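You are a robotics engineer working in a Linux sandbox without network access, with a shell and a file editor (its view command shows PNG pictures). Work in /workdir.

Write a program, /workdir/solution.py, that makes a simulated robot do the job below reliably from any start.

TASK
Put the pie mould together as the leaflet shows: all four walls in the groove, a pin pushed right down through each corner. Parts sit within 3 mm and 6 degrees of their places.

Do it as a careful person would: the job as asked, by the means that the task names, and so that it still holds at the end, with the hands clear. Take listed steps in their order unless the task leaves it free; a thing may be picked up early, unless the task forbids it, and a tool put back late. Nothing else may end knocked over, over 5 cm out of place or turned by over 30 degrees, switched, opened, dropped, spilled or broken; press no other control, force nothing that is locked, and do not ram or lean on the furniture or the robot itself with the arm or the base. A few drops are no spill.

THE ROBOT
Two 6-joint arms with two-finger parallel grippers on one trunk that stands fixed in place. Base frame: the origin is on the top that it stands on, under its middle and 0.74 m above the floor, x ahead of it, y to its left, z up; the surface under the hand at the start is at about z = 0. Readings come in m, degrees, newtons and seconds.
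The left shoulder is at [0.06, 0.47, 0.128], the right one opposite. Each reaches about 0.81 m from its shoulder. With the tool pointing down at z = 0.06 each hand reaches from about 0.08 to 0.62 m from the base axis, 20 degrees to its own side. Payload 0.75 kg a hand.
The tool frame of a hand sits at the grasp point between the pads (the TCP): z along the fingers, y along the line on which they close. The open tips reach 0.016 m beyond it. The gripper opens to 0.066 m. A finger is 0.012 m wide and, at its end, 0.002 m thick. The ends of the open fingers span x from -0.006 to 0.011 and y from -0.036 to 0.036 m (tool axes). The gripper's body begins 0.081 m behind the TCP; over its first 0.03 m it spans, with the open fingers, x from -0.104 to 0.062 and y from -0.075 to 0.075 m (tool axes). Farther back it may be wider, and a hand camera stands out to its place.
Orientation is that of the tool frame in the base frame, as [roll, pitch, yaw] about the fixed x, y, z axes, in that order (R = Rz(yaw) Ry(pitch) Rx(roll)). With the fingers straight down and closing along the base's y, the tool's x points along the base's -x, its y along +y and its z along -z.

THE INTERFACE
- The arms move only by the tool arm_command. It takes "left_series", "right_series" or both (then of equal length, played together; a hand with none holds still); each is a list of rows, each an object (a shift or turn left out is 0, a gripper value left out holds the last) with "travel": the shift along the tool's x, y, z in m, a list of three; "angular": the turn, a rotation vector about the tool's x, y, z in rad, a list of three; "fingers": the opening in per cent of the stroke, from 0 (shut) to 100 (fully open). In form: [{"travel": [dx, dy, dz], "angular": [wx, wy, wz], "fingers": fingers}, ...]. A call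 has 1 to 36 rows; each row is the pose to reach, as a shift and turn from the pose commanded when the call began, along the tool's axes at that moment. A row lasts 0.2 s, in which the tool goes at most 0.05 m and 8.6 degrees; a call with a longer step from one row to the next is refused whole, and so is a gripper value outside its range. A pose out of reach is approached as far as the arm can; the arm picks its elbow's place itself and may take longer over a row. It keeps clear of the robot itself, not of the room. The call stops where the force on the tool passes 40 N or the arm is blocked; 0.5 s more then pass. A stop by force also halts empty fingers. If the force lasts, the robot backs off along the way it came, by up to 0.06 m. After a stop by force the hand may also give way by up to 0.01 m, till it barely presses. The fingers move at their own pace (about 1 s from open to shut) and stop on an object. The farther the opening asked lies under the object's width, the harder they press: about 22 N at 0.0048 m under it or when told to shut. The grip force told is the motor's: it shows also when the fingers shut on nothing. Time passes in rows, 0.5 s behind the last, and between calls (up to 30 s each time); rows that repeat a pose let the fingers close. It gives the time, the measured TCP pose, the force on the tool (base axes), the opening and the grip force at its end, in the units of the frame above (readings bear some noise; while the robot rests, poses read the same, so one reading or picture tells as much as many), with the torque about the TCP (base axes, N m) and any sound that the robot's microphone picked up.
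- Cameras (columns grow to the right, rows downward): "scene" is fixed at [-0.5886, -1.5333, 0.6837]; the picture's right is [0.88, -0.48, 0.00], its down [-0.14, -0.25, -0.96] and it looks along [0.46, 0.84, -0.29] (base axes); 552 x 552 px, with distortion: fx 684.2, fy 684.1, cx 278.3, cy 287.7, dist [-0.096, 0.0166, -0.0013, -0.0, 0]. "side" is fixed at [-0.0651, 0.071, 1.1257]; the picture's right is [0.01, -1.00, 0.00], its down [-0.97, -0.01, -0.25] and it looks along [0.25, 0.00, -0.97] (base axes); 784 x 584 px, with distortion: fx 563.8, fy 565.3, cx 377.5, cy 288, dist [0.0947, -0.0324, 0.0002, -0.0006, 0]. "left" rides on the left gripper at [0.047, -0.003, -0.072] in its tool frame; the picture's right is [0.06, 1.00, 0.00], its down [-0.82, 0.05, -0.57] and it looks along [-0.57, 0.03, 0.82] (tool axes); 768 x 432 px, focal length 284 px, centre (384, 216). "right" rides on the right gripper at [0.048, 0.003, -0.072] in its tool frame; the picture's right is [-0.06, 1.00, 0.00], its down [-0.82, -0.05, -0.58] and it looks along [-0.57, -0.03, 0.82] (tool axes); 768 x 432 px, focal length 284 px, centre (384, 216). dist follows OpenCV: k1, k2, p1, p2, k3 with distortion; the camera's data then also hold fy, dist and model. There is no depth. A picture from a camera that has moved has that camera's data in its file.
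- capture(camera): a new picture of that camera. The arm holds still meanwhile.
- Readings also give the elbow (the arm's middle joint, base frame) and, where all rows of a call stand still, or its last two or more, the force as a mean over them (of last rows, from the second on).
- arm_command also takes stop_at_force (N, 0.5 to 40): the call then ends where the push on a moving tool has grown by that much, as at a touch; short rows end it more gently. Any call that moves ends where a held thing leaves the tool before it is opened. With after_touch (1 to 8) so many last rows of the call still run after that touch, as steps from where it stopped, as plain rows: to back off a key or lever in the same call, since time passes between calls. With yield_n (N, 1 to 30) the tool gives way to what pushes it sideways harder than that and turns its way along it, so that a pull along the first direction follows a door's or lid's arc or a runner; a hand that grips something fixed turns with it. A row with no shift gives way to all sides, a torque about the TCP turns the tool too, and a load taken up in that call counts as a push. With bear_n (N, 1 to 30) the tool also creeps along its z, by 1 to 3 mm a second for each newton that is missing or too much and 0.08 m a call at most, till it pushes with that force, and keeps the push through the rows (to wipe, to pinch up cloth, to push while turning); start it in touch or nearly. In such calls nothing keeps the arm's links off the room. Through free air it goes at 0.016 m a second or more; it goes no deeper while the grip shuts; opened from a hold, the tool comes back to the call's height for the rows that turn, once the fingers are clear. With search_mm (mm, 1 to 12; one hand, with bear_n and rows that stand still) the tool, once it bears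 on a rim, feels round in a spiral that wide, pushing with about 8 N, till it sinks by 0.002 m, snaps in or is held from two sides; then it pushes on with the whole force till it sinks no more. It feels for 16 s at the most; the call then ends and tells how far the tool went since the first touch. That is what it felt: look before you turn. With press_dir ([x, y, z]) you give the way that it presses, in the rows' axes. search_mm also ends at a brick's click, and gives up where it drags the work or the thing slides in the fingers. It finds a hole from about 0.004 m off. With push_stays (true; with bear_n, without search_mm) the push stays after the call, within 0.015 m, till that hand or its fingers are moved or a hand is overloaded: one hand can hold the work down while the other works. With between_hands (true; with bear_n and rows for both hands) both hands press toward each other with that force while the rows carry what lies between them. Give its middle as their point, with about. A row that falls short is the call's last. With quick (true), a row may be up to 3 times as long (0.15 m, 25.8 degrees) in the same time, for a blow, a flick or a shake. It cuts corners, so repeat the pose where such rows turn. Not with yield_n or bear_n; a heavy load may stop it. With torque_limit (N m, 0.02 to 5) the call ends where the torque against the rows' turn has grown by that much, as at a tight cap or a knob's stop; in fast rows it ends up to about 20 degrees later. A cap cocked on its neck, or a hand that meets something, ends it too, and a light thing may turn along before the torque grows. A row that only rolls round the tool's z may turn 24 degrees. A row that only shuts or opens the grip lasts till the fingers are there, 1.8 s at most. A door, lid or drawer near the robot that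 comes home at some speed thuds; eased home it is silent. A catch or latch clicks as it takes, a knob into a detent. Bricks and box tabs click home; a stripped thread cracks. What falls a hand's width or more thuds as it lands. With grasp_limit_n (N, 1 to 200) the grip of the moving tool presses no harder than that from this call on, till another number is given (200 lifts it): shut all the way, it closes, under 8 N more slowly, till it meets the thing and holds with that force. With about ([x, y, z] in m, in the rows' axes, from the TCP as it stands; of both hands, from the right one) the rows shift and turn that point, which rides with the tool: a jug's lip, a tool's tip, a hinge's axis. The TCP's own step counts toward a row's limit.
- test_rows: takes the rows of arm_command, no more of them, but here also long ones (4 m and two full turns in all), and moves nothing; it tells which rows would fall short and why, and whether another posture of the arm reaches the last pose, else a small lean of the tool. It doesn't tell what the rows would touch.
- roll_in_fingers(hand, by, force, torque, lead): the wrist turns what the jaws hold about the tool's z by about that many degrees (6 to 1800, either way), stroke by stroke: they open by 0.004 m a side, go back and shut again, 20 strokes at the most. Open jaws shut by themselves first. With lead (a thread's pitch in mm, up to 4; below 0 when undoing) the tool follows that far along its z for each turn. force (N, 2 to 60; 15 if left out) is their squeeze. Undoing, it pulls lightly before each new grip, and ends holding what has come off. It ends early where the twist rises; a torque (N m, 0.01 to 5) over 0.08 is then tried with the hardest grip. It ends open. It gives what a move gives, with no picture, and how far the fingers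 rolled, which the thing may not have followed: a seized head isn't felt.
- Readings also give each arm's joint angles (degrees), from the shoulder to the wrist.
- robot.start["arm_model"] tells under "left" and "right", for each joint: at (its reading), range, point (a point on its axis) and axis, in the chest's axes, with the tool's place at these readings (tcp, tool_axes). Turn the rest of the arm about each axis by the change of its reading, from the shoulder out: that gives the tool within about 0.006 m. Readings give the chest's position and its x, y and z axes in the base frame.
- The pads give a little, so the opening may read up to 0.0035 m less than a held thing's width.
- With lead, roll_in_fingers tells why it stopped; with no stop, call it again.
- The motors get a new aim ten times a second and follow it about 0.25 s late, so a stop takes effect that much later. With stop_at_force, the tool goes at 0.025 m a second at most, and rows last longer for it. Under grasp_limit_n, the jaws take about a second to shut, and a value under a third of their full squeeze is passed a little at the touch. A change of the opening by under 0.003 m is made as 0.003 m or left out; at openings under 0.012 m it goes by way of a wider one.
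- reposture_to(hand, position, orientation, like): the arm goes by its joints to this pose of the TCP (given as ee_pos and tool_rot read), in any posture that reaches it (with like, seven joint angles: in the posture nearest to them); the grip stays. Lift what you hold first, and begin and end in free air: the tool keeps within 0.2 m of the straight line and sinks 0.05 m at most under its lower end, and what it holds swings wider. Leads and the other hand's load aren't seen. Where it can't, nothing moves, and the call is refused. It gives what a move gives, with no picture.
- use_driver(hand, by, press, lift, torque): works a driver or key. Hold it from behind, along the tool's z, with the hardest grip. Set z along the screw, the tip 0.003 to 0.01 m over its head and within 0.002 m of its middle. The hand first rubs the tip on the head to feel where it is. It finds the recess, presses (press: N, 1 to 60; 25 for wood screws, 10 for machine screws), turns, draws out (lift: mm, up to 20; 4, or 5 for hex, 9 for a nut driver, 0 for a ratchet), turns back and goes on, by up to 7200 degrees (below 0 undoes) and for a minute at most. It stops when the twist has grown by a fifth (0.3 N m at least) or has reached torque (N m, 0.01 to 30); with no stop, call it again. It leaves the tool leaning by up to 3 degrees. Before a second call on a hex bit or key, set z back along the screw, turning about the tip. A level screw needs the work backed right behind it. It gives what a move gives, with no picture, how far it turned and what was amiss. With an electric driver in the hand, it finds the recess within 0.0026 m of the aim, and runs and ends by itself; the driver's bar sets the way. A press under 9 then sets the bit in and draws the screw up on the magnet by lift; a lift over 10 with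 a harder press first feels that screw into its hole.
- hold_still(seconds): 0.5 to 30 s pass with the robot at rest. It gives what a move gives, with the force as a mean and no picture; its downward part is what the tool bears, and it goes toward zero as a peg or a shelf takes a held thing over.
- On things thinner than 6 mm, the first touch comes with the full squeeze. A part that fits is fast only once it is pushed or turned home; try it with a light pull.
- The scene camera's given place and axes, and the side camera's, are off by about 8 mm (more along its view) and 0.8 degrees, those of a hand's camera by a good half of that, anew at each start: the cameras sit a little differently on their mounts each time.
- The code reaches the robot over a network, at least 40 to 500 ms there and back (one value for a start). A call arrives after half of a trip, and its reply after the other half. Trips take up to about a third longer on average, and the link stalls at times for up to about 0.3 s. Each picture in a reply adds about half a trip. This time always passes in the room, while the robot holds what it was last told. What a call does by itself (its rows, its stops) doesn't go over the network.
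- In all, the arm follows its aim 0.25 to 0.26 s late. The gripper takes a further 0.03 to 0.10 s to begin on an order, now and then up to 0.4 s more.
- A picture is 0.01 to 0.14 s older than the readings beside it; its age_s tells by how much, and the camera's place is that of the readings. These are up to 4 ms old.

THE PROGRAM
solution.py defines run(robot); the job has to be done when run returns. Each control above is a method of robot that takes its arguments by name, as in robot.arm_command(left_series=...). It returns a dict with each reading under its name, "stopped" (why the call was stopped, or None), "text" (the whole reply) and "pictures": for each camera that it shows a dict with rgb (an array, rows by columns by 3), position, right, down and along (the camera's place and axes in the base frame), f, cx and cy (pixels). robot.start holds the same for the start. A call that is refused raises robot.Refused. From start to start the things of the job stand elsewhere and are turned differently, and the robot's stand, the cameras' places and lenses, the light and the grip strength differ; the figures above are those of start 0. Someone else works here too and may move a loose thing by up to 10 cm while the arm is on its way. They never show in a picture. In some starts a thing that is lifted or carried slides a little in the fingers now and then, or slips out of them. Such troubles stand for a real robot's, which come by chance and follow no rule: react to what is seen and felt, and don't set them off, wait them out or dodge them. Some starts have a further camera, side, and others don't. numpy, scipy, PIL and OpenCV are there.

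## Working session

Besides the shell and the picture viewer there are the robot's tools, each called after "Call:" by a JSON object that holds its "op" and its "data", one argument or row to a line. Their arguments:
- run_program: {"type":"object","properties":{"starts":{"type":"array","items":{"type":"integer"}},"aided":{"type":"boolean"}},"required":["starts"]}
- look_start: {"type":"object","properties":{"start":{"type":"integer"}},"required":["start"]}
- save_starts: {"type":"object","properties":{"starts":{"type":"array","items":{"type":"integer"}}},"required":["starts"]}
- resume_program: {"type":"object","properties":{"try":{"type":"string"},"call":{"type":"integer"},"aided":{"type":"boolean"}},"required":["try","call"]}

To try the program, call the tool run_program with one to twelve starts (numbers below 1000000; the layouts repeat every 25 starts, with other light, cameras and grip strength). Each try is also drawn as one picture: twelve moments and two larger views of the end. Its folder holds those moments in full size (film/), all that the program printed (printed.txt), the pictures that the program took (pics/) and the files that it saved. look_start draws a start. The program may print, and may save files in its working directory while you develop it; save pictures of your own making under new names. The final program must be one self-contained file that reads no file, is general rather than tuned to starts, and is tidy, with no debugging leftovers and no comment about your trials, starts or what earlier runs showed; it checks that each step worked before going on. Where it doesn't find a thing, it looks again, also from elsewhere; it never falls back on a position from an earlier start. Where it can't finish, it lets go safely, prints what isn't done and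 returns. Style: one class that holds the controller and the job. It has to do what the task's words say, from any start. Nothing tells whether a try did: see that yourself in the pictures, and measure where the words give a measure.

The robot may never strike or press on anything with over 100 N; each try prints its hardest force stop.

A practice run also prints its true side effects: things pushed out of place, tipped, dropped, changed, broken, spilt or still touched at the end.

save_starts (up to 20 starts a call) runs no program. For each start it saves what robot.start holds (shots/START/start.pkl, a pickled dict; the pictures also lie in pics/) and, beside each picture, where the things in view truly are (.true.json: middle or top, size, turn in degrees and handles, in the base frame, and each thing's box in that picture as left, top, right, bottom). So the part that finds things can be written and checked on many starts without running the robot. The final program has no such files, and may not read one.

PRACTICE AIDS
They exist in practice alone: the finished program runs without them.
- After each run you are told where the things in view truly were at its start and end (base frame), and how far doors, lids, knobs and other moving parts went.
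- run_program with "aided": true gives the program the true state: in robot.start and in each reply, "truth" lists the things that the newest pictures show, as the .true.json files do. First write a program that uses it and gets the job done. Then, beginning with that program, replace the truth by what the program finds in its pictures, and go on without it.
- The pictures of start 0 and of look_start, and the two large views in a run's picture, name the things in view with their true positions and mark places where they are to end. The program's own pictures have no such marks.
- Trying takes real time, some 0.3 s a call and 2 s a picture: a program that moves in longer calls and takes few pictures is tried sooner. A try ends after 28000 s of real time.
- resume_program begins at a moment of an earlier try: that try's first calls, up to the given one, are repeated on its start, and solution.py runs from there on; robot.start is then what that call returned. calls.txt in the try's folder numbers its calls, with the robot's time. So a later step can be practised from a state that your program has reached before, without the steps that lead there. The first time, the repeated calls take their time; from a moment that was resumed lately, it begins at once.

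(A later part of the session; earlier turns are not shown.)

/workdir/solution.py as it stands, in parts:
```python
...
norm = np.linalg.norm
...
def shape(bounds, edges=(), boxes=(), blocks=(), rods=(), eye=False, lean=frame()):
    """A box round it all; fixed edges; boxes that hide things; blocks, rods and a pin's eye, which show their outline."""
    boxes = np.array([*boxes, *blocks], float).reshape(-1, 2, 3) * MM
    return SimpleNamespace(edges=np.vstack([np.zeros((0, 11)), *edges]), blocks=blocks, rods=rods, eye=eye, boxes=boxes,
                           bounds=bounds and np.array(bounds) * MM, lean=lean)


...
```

Call:
{"op": "run_program", "data": {
  "starts": [189,190,191,192,193,194,195,196,197,198,199]
}}

```text
start 189: the program ran to its end; ended at 932 s after 502 calls; force stops 0; side effects: none; picture: runs/063_start189/film.png
truly, at the start (base frame, m): mould base middle [0.151, 0.016, 0.007], turned 104.0 degrees; short mould wall middle [-0.004, 0.257, 0.052], turned 91.0 degrees; long mould wall middle [0.111, -0.226, 0.052], turned 91.0 degrees; short mould wall middle [-0.064, 0.255, 0.052], turned 91.0 degrees; long mould wall middle [0.051, -0.227, 0.052], turned 91.0 degrees; corner pin middle [0.115, 0.182, 0.058], turned 77.0 degrees; corner pin middle [0.128, 0.225, 0.058], turned 77.0 degrees; corner pin middle [0.138, 0.269, 0.058], turned 77.0 degrees; corner pin middle [0.149, 0.315, 0.058], turned 77.0 degrees; pin block middle [0.132, 0.248, 0.018], turned 77.0 degrees; wide rack middle [0.081, -0.226, 0.015], turned 91.0 degrees; narrow rack middle [-0.034, 0.256, 0.015], turned 91.0 degrees
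truly, at the end (base frame, m): mould base middle [0.146, 0.026, 0.007], turned 84.0 degrees; short mould wall middle [0.137, -0.065, 0.044], turned -5.0 degrees; long mould wall middle [0.183, 0.023, 0.044], turned 84.0 degrees; short mould wall middle [0.156, 0.118, 0.044], turned 174.0 degrees; long mould wall middle [0.11, 0.031, 0.044], turned 84.0 degrees; corner pin middle [0.119, 0.121, 0.058], turned 86.0 degrees; corner pin middle [0.174, -0.07, 0.058], turned 85.0 degrees; corner pin middle [0.192, 0.114, 0.058], turned 85.0 degrees; corner pin middle [0.1, -0.061, 0.058], turned 84.0 degrees; pin block middle [0.125, 0.254, 0.018], turned 77.0 degrees; wide rack middle [0.082, -0.226, 0.015], turned 91.0 degrees
Setback: short wall 2 does not go down into the groove.
The mould is together.

start 190: the program ran to its end; ended at 1108 s after 558 calls; force stops 0; side effects: none; picture: runs/063_start190/film.png
truly, at the start (base frame, m): mould base middle [0.151, 0.003, 0.007], turned -100.0 degrees; short mould wall middle [0.153, -0.262, 0.052], turned -60.0 degrees; long mould wall middle [0.085, 0.24, 0.052], turned -65.0 degrees; short mould wall middle [0.204, -0.232, 0.052], turned -60.0 degrees; long mould wall middle [0.139, 0.265, 0.052], turned -65.0 degrees; corner pin middle [0.005, -0.178, 0.058], turned -78.0 degrees; corner pin middle [0.012, -0.223, 0.058], turned -78.0 degrees; corner pin middle [0.021, -0.267, 0.058], turned -78.0 degrees; corner pin middle [0.031, -0.314, 0.058], turned -78.0 degrees; leaflet middle [0.368, -0.029, 0.133], turned -89.0 degrees; narrow rack middle [0.179, -0.247, 0.015], turned -60.0 degrees; wide rack middle [0.112, 0.253, 0.015], turned -65.0 degrees; pin block middle [0.018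, -0.246, 0.018], turned -78.0 degrees
truly, at the end (base frame, m): mould base middle [0.145, -0.061, 0.007], turned -101.0 degrees; short mould wall middle [0.163, 0.029, 0.044], turned 168.0 degrees; long mould wall middle [0.109, -0.053, 0.044], turned -101.0 degrees; short mould wall middle [0.129, -0.151, 0.044], turned 169.0 degrees; long mould wall middle [0.182, -0.068, 0.044], turned -101.0 degrees; corner pin middle [0.092, -0.143, 0.058], turned -101.0 degrees; corner pin middle [0.199, 0.022, 0.058], turned -101.0 degrees; corner pin middle [0.165, -0.158, 0.058], turned -102.0 degrees; corner pin middle [0.127, 0.037, 0.058], turned -101.0 degrees; narrow rack middle [0.181, -0.245, 0.015], turned -60.0 degrees; wide rack middle [0.113, 0.254, 0.015], turned -66.0 degrees; pin block middle [0.018, -0.246, 0.018], turned -78.0 degrees
Setback: pin 1 does not go down.
The mould is together.

start 191: the program ran to its end; ended at 1035 s after 520 calls; force stops 0; side effects: none; picture: runs/063_start191/film.png
truly, at the start (base frame, m): mould base middle [0.153, 0.056, 0.007], turned 74.0 degrees; short mould wall middle [0.003, 0.259, 0.052], turned 61.0 degrees; long mould wall middle [0.131, -0.243, 0.052], turned 66.0 degrees; short mould wall middle [-0.05, 0.288, 0.052], turned 61.0 degrees; long mould wall middle [0.077, -0.219, 0.052], turned 66.0 degrees; corner pin middle [0.188, 0.287, 0.058], turned 70.0 degrees; corner pin middle [0.206, 0.328, 0.058], turned 70.0 degrees; corner pin middle [0.222, 0.37, 0.058], turned 70.0 degrees; corner pin middle [0.238, 0.415, 0.058], turned 70.0 degrees; pin block middle [0.213, 0.351, 0.018], turned 70.0 degrees; wide rack middle [0.104, -0.231, 0.015], turned 66.0 degrees
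truly, at the end (base frame, m): mould base middle [0.152, 0.057, 0.007], turned 74.0 degrees; short mould wall middle [0.125, -0.031, 0.044], turned 163.0 degrees; long mould wall middle [0.187, 0.046, 0.044], turned 74.0 degrees; short mould wall middle [0.178, 0.145, 0.044], turned 164.0 degrees; long mould wall middle [0.116, 0.068, 0.044], turned 73.0 degrees; corner pin middle [0.143, 0.156, 0.058], turned 73.0 degrees; corner pin middle [0.161, -0.042, 0.058], turned 74.0 degrees; corner pin middle [0.214, 0.135, 0.058], turned 74.0 degrees; corner pin middle [0.09, -0.021, 0.058], turned -107.0 degrees; pin block middle [0.21, 0.354, 0.018], turned 68.0 degrees; wide rack middle [0.105, -0.231, 0.015], turned 66.0 degrees
Setback: long wall 1 has slipped out of the fingers.
Setback: pin 3 is not home in its corner.
The mould is together.

start 192: the program ran to its end; ended at 818 s after 451 calls; force stops 0; side effects: none; picture: runs/063_start192/film.png
truly, at the start (base frame, m): mould base middle [0.075, 0.132, 0.007], turned 12.0 degrees; short mould wall middle [0.085, 0.306, 0.052], turned 122.0 degrees; long mould wall middle [0.259, -0.109, 0.052], turned 107.0 degrees; short mould wall middle [0.034, 0.275, 0.052], turned 122.0 degrees; long mould wall middle [0.202, -0.127, 0.052], turned 107.0 degrees; corner pin middle [0.235, 0.258, 0.058], turned 75.0 degrees; corner pin middle [0.249, 0.3, 0.058], turned 75.0 degrees; corner pin middle [0.261, 0.344, 0.058], turned 75.0 degrees; corner pin middle [0.273, 0.39, 0.058], turned 75.0 degrees; pin block middle [0.254, 0.324, 0.018], turned 75.0 degrees; narrow rack middle [0.06, 0.291, 0.015], turned 122.0 degrees; wide rack middle [0.23, -0.118, 0.015], turned 107.0 degrees
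truly, at the end (base frame, m): mould base middle [0.116, 0.085, 0.007], turned -77.0 degrees; short mould wall middle [0.097, 0.175, 0.044], turned 13.0 degrees; long mould wall middle [0.08, 0.078, 0.044], turned 103.0 degrees; short mould wall middle [0.137, -0.004, 0.044], turned 13.0 degrees; long mould wall middle [0.152, 0.094, 0.044], turned 103.0 degrees; corner pin middle [0.173, 0.004, 0.058], turned 103.0 degrees; corner pin middle [0.06, 0.167, 0.058], turned 104.0 degrees; corner pin middle [0.101, -0.012, 0.058], turned 102.0 degrees; corner pin middle [0.133, 0.184, 0.058], turned 102.0 degrees; pin block middle [0.254, 0.325, 0.018], turned 76.0 degrees; narrow rack middle [0.062, 0.292, 0.015], turned 122.0 degrees
The mould is together.

start 193: the program ran to its end; ended at 845 s after 483 calls; force stops 0; side effects: none; picture: runs/063_start193/film.png
truly, at the start (base frame, m): mould base middle [0.114, 0.137, 0.007], turned -11.0 degrees; short mould wall middle [0.093, 0.29, 0.052], turned 95.0 degrees; long mould wall middle [0.114, -0.26, 0.052], turned 63.0 degrees; short mould wall middle [0.033, 0.285, 0.052], turned 95.0 degrees; long mould wall middle [0.061, -0.232, 0.052], turned 63.0 degrees; corner pin middle [0.187, 0.284, 0.058], turned 58.0 degrees; corner pin middle [0.213, 0.321, 0.058], turned 58.0 degrees; corner pin middle [0.237, 0.36, 0.058], turned 58.0 degrees; corner pin middle [0.262, 0.4, 0.058], turned 58.0 degrees; pin block middle [0.224, 0.342, 0.018], turned 58.0 degrees; wide rack middle [0.088, -0.246, 0.015], turned 63.0 degrees; narrow rack middle [0.063, 0.287, 0.015], turned 95.0 degrees
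truly, at the end (base frame, m): mould base middle [0.117, 0.097, 0.007], turned -70.0 degrees; short mould wall middle [0.149, 0.01, 0.044], turned 21.0 degrees; long mould wall middle [0.152, 0.109, 0.044], turned 110.0 degrees; short mould wall middle [0.086, 0.183, 0.044], turned 20.0 degrees; long mould wall middle [0.082, 0.083, 0.044], turned 110.0 degrees; corner pin middle [0.051, 0.17, 0.058], turned 110.0 degrees; corner pin middle [0.183, 0.023, 0.058], turned 109.0 degrees; corner pin middle [0.121, 0.195, 0.058], turned -69.0 degrees; corner pin middle [0.114, -0.004, 0.058], turned -70.0 degrees; pin block middle [0.221, 0.343, 0.018], turned 58.0 degrees; narrow rack middle [0.064, 0.288, 0.015], turned 95.0 degrees; wide rack middle [0.088, -0.246, 0.015], turned 63.0 degrees
Setback: pin 3 is not home in its corner.
The mould is together.

start 194: the program ran to its end; ended at 865 s after 424 calls; force stops 0; side effects: none; picture: runs/063_start194/film.png
truly, at the start (base frame, m): mould base middle [0.171, 0.08, 0.007], turned 63.0 degrees; short mould wall middle [0.045, 0.304, 0.052], turned 105.0 degrees; long mould wall middle [0.195, -0.233, 0.052], turned 62.0 degrees; short mould wall middle [-0.013, 0.288, 0.052], turned 105.0 degrees; long mould wall middle [0.142, -0.205, 0.052], turned 62.0 degrees; corner pin middle [0.202, 0.25, 0.058], turned 66.0 degrees; corner pin middle [0.223, 0.29, 0.058], turned 66.0 degrees; corner pin middle [0.242, 0.331, 0.058], turned 66.0 degrees; corner pin middle [0.262, 0.375, 0.058], turned 66.0 degrees; pin block middle [0.232, 0.313, 0.018], turned 66.0 degrees; wide rack middle [0.168, -0.219, 0.015], turned 62.0 degrees; narrow rack middle [0.016, 0.296, 0.015], turned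 105.0 degrees
truly, at the end (base frame, m): mould base middle [0.171, 0.083, 0.007], turned 65.0 degrees; short mould wall middle [0.133, -0.001, 0.044], turned 155.0 degrees; long mould wall middle [0.205, 0.067, 0.044], turned 65.0 degrees; short mould wall middle [0.211, 0.166, 0.044], turned 155.0 degrees; long mould wall middle [0.138, 0.098, 0.044], turned 65.0 degrees; corner pin middle [0.177, 0.181, 0.058], turned 65.0 degrees; corner pin middle [0.166, -0.016, 0.058], turned 65.0 degrees; corner pin middle [0.244, 0.15, 0.058], turned 65.0 degrees; corner pin middle [0.099, 0.014, 0.058], turned 65.0 degrees; pin block middle [0.229, 0.314, 0.018], turned 66.0 degrees; wide rack middle [0.168, -0.219, 0.015], turned 62.0 degrees; narrow rack middle [0.017, 0.296, 0.015], turned 105.0 degrees
The mould is together.

start 195: the program ran to its end; ended at 816 s after 430 calls; force stops 0; side effects: none; picture: runs/063_start195/film.png
truly, at the start (base frame, m): mould base middle [0.268, 0.069, 0.007], turned -106.0 degrees; short mould wall middle [0.227, -0.17, 0.052], turned -76.0 degrees; long mould wall middle [0.034, 0.254, 0.052], turned -101.0 degrees; short mould wall middle [0.285, -0.156, 0.052], turned -76.0 degrees; long mould wall middle [0.093, 0.242, 0.052], turned -101.0 degrees; corner pin middle [0.07, -0.138, 0.058], turned -77.0 degrees; corner pin middle [0.077, -0.182, 0.058], turned -77.0 degrees; corner pin middle [0.088, -0.226, 0.058], turned -77.0 degrees; corner pin middle [0.099, -0.272, 0.058], turned -77.0 degrees; leaflet middle [0.489, 0.149, 0.133], turned -92.0 degrees; narrow rack middle [0.256, -0.163, 0.015], turned -76.0 degrees; pin block middle [0.084, -0.205, 0.018], turned -77.0 degrees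; wide rack middle [0.064, 0.248, 0.015], turned -101.0 degrees
truly, at the end (base frame, m): mould base middle [0.146, -0.017, 0.007], turned -76.0 degrees; short mould wall middle [0.125, 0.073, 0.044], turned -166.0 degrees; long mould wall middle [0.11, -0.025, 0.044], turned -76.0 degrees; short mould wall middle [0.168, -0.106, 0.044], turned -167.0 degrees; long mould wall middle [0.182, -0.007, 0.044], turned -76.0 degrees; corner pin middle [0.132, -0.114, 0.058], turned -76.0 degrees; corner pin middle [0.16, 0.081, 0.058], turned -74.0 degrees; corner pin middle [0.204, -0.098, 0.058], turned -76.0 degrees; corner pin middle [0.088, 0.064, 0.058], turned -76.0 degrees; wide rack middle [0.063, 0.248, 0.015], turned -101.0 degrees; pin block middle [0.086, -0.216, 0.018], turned -76.0 degrees; narrow rack middle [0.254, -0.164, 0.015], turned -76.0 degrees; leaflet middle [0.489, 0.149, 0.133], turned -92.0 degrees
The mould is together.

start 196: the program ran to its end; ended at 973 s after 528 calls; force stops 0; side effects: none; picture: runs/063_start196/film.png
truly, at the start (base frame, m): mould base middle [0.206, 0.099, 0.007], turned -3.0 degrees; short mould wall middle [0.059, 0.254, 0.052], turned 89.0 degrees; long mould wall middle [0.212, -0.24, 0.052], turned 92.0 degrees; short mould wall middle [-0.001, 0.256, 0.052], turned 89.0 degrees; long mould wall middle [0.152, -0.242, 0.052], turned 92.0 degrees; corner pin middle [0.317, 0.209, 0.058], turned 117.0 degrees; corner pin middle [0.299, 0.251, 0.058], turned 117.0 degrees; corner pin middle [0.278, 0.291, 0.058], turned 117.0 degrees; corner pin middle [0.256, 0.333, 0.058], turned 117.0 degrees; pin block middle [0.286, 0.271, 0.018], turned 117.0 degrees; wide rack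 middle [0.182, -0.241, 0.015], turned 92.0 degrees; narrow rack middle [0.029, 0.255, 0.015], turned 89.0 degrees
truly, at the end (base frame, m): mould base middle [0.173, 0.052, 0.007], turned 27.0 degrees; short mould wall middle [0.091, 0.01, 0.044], turned 116.0 degrees; long mould wall middle [0.189, 0.019, 0.044], turned 27.0 degrees; short mould wall middle [0.255, 0.093, 0.044], turned 116.0 degrees; long mould wall middle [0.157, 0.085, 0.044], turned 27.0 degrees; corner pin middle [0.24, 0.127, 0.058], turned -154.0 degrees; corner pin middle [0.107, -0.023, 0.058], turned 28.0 degrees; corner pin middle [0.272, 0.06, 0.058], turned -153.0 degrees; corner pin middle [0.075, 0.043, 0.058], turned 27.0 degrees; pin block middle [0.28, 0.275, 0.018], turned 119.0 degrees; wide rack middle [0.178, -0.242, 0.015], turned 92.0 degrees; narrow rack middle [0.031, 0.255, 0.015], turned 89.0 degrees
Setback: the base has been moved.
Setback: pin 2 does not go down.
The mould is together.

start 197: the program ran to its end; ended at 809 s after 436 calls; force stops 0; side effects: none; picture: runs/063_start197/film.png
truly, at the start (base frame, m): mould base middle [0.19, 0.116, 0.007], turned -4.0 degrees; short mould wall middle [0.189, -0.179, 0.052], turned -98.0 degrees; long mould wall middle [0.186, 0.377, 0.052], turned -109.0 degrees; short mould wall middle [0.249, -0.188, 0.052], turned -98.0 degrees; long mould wall middle [0.243, 0.357, 0.052], turned -109.0 degrees; corner pin middle [0.1, -0.13, 0.058], turned -118.0 degrees; corner pin middle [0.077, -0.169, 0.058], turned -118.0 degrees; corner pin middle [0.055, -0.208, 0.058], turned -118.0 degrees; corner pin middle [0.033, -0.25, 0.058], turned -118.0 degrees; wide rack middle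 [0.214, 0.367, 0.015], turned -109.0 degrees; narrow rack middle [0.219, -0.184, 0.015], turned -98.0 degrees; leaflet middle [0.437, 0.018, 0.133], turned -83.0 degrees
truly, at the end (base frame, m): mould base middle [0.189, -0.031, 0.007], turned -25.0 degrees; short mould wall middle [0.106, 0.007, 0.044], turned -115.0 degrees; long mould wall middle [0.174, -0.065, 0.044], turned -25.0 degrees; short mould wall middle [0.273, -0.069, 0.044], turned -115.0 degrees; long mould wall middle [0.205, 0.002, 0.044], turned -25.0 degrees; corner pin middle [0.258, -0.103, 0.058], turned 154.0 degrees; corner pin middle [0.122, 0.04, 0.058], turned -26.0 degrees; corner pin middle [0.289, -0.037, 0.058], turned 158.0 degrees; corner pin middle [0.091, -0.027, 0.058], turned -24.0 degrees; wide rack middle [0.214, 0.367, 0.015], turned -109.0 degrees; narrow rack middle [0.218, -0.184, 0.015], turned -98.0 degrees
The mould is together.

start 198: the program ran to its end; ended at 923 s after 441 calls; force stops 0; side effects: none; picture: runs/063_start198/film.png
truly, at the start (base frame, m): mould base middle [0.179, 0.019, 0.007], turned 91.0 degrees; short mould wall middle [0.175, -0.151, 0.052], turned -94.0 degrees; long mould wall middle [0.155, 0.311, 0.052], turned -107.0 degrees; short mould wall middle [0.235, -0.155, 0.052], turned -94.0 degrees; long mould wall middle [0.213, 0.294, 0.052], turned -107.0 degrees; corner pin middle [0.091, -0.154, 0.058], turned -112.0 degrees; corner pin middle [0.072, -0.195, 0.058], turned -112.0 degrees; corner pin middle [0.055, -0.237, 0.058], turned -112.0 degrees; corner pin middle [0.037, -0.281, 0.058], turned -112.0 degrees; leaflet middle [0.451, 0.011, 0.133], turned -71.0 degrees; narrow rack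 middle [0.205, -0.153, 0.015], turned -94.0 degrees; wide rack middle [0.184, 0.303, 0.015], turned -107.0 degrees; pin block middle [0.064, -0.218, 0.018], turned -112.0 degrees
truly, at the end (base frame, m): mould base middle [0.126, 0.009, 0.007], turned 110.0 degrees; short mould wall middle [0.094, 0.096, 0.044], turned -160.0 degrees; long mould wall middle [0.091, -0.003, 0.044], turned -70.0 degrees; short mould wall middle [0.158, -0.076, 0.044], turned -160.0 degrees; long mould wall middle [0.16, 0.022, 0.044], turned -70.0 degrees; corner pin middle [0.122, -0.088, 0.058], turned -70.0 degrees; corner pin middle [0.129, 0.109, 0.058], turned -70.0 degrees; corner pin middle [0.192, -0.063, 0.058], turned -70.0 degrees; corner pin middle [0.059, 0.083, 0.058], turned 110.0 degrees; wide rack middle [0.183, 0.303, 0.015], turned -107.0 degrees; pin block middle [0.065, -0.22, 0.018], turned -111.0 degrees; narrow rack middle [0.205, -0.153, 0.015], turned -94.0 degrees
The mould is together.

start 199: the program ran to its end; ended at 688 s after 408 calls; force stops 0; side effects: none; picture: runs/063_start199/film.png
truly, at the start (base frame, m): mould base middle [0.214, 0.006, 0.007], turned -103.0 degrees; short mould wall middle [0.156, -0.266, 0.052], turned -97.0 degrees; long mould wall middle [-0.004, 0.203, 0.052], turned -73.0 degrees; short mould wall middle [0.216, -0.273, 0.052], turned -97.0 degrees; long mould wall middle [0.053, 0.221, 0.052], turned -73.0 degrees; corner pin middle [0.015, -0.113, 0.058], turned -67.0 degrees; corner pin middle [0.03, -0.156, 0.058], turned -67.0 degrees; corner pin middle [0.048, -0.197, 0.058], turned -67.0 degrees; corner pin middle [0.066, -0.241, 0.058], turned -67.0 degrees; leaflet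 middle [0.404, -0.013, 0.133], turned -91.0 degrees; narrow rack middle [0.186, -0.27, 0.015], turned -97.0 degrees; pin block middle [0.041, -0.177, 0.018], turned -67.0 degrees; wide rack middle [0.025, 0.212, 0.015], turned -73.0 degrees
truly, at the end (base frame, m): mould base middle [0.16, -0.058, 0.007], turned -103.0 degrees; short mould wall middle [0.18, 0.031, 0.044], turned 167.0 degrees; long mould wall middle [0.124, -0.05, 0.044], turned -103.0 degrees; short mould wall middle [0.139, -0.148, 0.044], turned 167.0 degrees; long mould wall middle [0.196, -0.066, 0.044], turned -103.0 degrees; corner pin middle [0.103, -0.139, 0.058], turned -102.0 degrees; corner pin middle [0.216, 0.024, 0.058], turned -102.0 degrees; corner pin middle [0.176, -0.155, 0.058], turned -102.0 degrees; corner pin middle [0.144, 0.04, 0.058], turned -104.0 degrees; narrow rack middle [0.185, -0.27, 0.015], turned -96.0 degrees
Setback: the base is not where it was.
The mould is together.
```

```bash
cd /workdir && cat > tools/chk63.py <<'EOF'
import numpy as np
D='''188 150 33 -47|87 100 -137,123 8 134,213 -33 -137,178 60 133|186 -58 -47,115 127 -47,241 -7 -46,59 75 -46
189 146 26 84|137 -65 -5,183 23 84,156 118 174,110 31 84|119 121 86,174 -70 85,192 114 85,100 -61 84
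190 145 -61 -101|163 29 168,109 -53 -101,129 -151 169,182 -68 -101|92 -143 -101,199 22 -101,165 -158 -102,127 37 -101
191 152 57 74|125 -31 163,187 46 74,178 145 164,116 68 73|143 156 73,161 -42 74,214 135 74,90 -21 -107
192 116 85 -77|97 175 13,80 78 103,137 -4 13,152 94 103|173 4 103,60 167 104,101 -12 102,133 184 102
193 117 97 -70|149 10 21,152 109 110,86 183 20,82 83 110|51 170 110,183 23 109,121 195 -69,114 -4 -70
194 171 83 65|133 -1 155,205 67 65,211 166 155,138 98 65|177 181 65,166 -16 65,244 150 65,99 14 65
195 146 -17 -76|125 73 -166,110 -25 -76,168 -106 -167,182 -7 -76|132 -114 -76,160 81 -74,204 -98 -76,88 64 -76
196 173 52 27|91 10 116,189 19 27,255 93 116,157 85 27|240 127 -154,107 -23 28,272 60 -153,75 43 27
197 189 -31 -25|106 7 -115,174 -65 -25,273 -69 -115,205 2 -25|258 -103 154,122 40 -26,289 -37 158,91 -27 -24
198 126 9 110|94 96 -160,91 -3 -70,158 -76 -160,160 22 -70|122 -88 -70,129 109 -70,192 -63 -70,59 83 110
199 160 -58 -103|180 31 167,124 -50 -103,139 -148 167,196 -66 -103|103 -139 -102,216 24 -102,176 -155 -102,144 40 -104'''
for l in D.split('\n'):
    b,w,p=l.split('|'); n,x,y,a=map(float,b.split()); c,s=np.cos(np.radians(a)),np.sin(np.radians(a)); d=t=0
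    for i,e in enumerate((w+','+p).split(',')):
        u,v,g=map(float,e.split()); q=np.abs([c*(u-x)+s*(v-y),-s*(u-x)+c*(v-y)])
        goal,off=((92,37),0) if i>3 else ((0,37),0) if i%2 else ((92,0),90)
        d=max(d,np.linalg.norm(q-goal)); t=max(t,abs((g-a-off+90)%180-90))
    print(int(n),f'{d:.1f}mm {t:.0f}deg',end='; ')
EOF
python tools/chk63.py; echo; cmp solution.py solution_062.py && echo same; grep -n "print(" solution.py | cut -c1-150; grep -ciE "trial|start [0-9]|earlier run|debug" solution.py; python -c "
import cv2; im=cv2.imread('runs/063_start191/film.png'); h,w=im.shape[:2]; print(w,h); im=im[int(h*.55):]; cv2.imwrite('view/m.png',cv2.resize(im,None,fx=1100/w,fy=1100/w,interpolation=cv2.INTER_AREA))"; for r in 062_start188 063_start191; do grep -ic thud runs/$r/calls.txt; done
```

```text
188 2.4mm 1deg; 189 1.4mm 2deg; 190 1.6mm 1deg; 191 1.7mm 1deg; 192 1.9mm 1deg; 193 1.9mm 1deg; 194 1.3mm 0deg; 195 1.5mm 2deg; 196 1.8mm 1deg; 197 1.7mm 3deg; 198 2.2mm 0deg; 199 1.2mm 1deg; 
same
1791:            print(f'Setback: {setback}.')
1802:        print('The mould is together.' if done else f'Not put in: {missing}.' if missing else 'The pins are in, but not checked.')
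0
1280 1000
0
0
```

View /workdir/view/m.png

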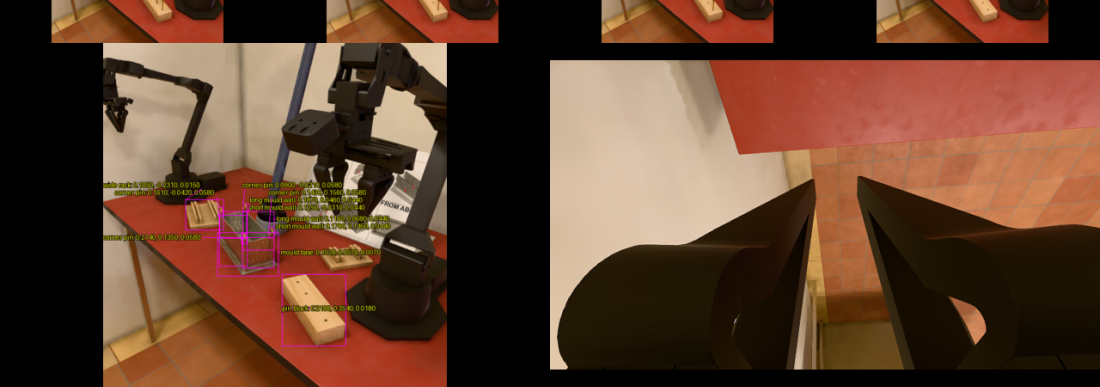

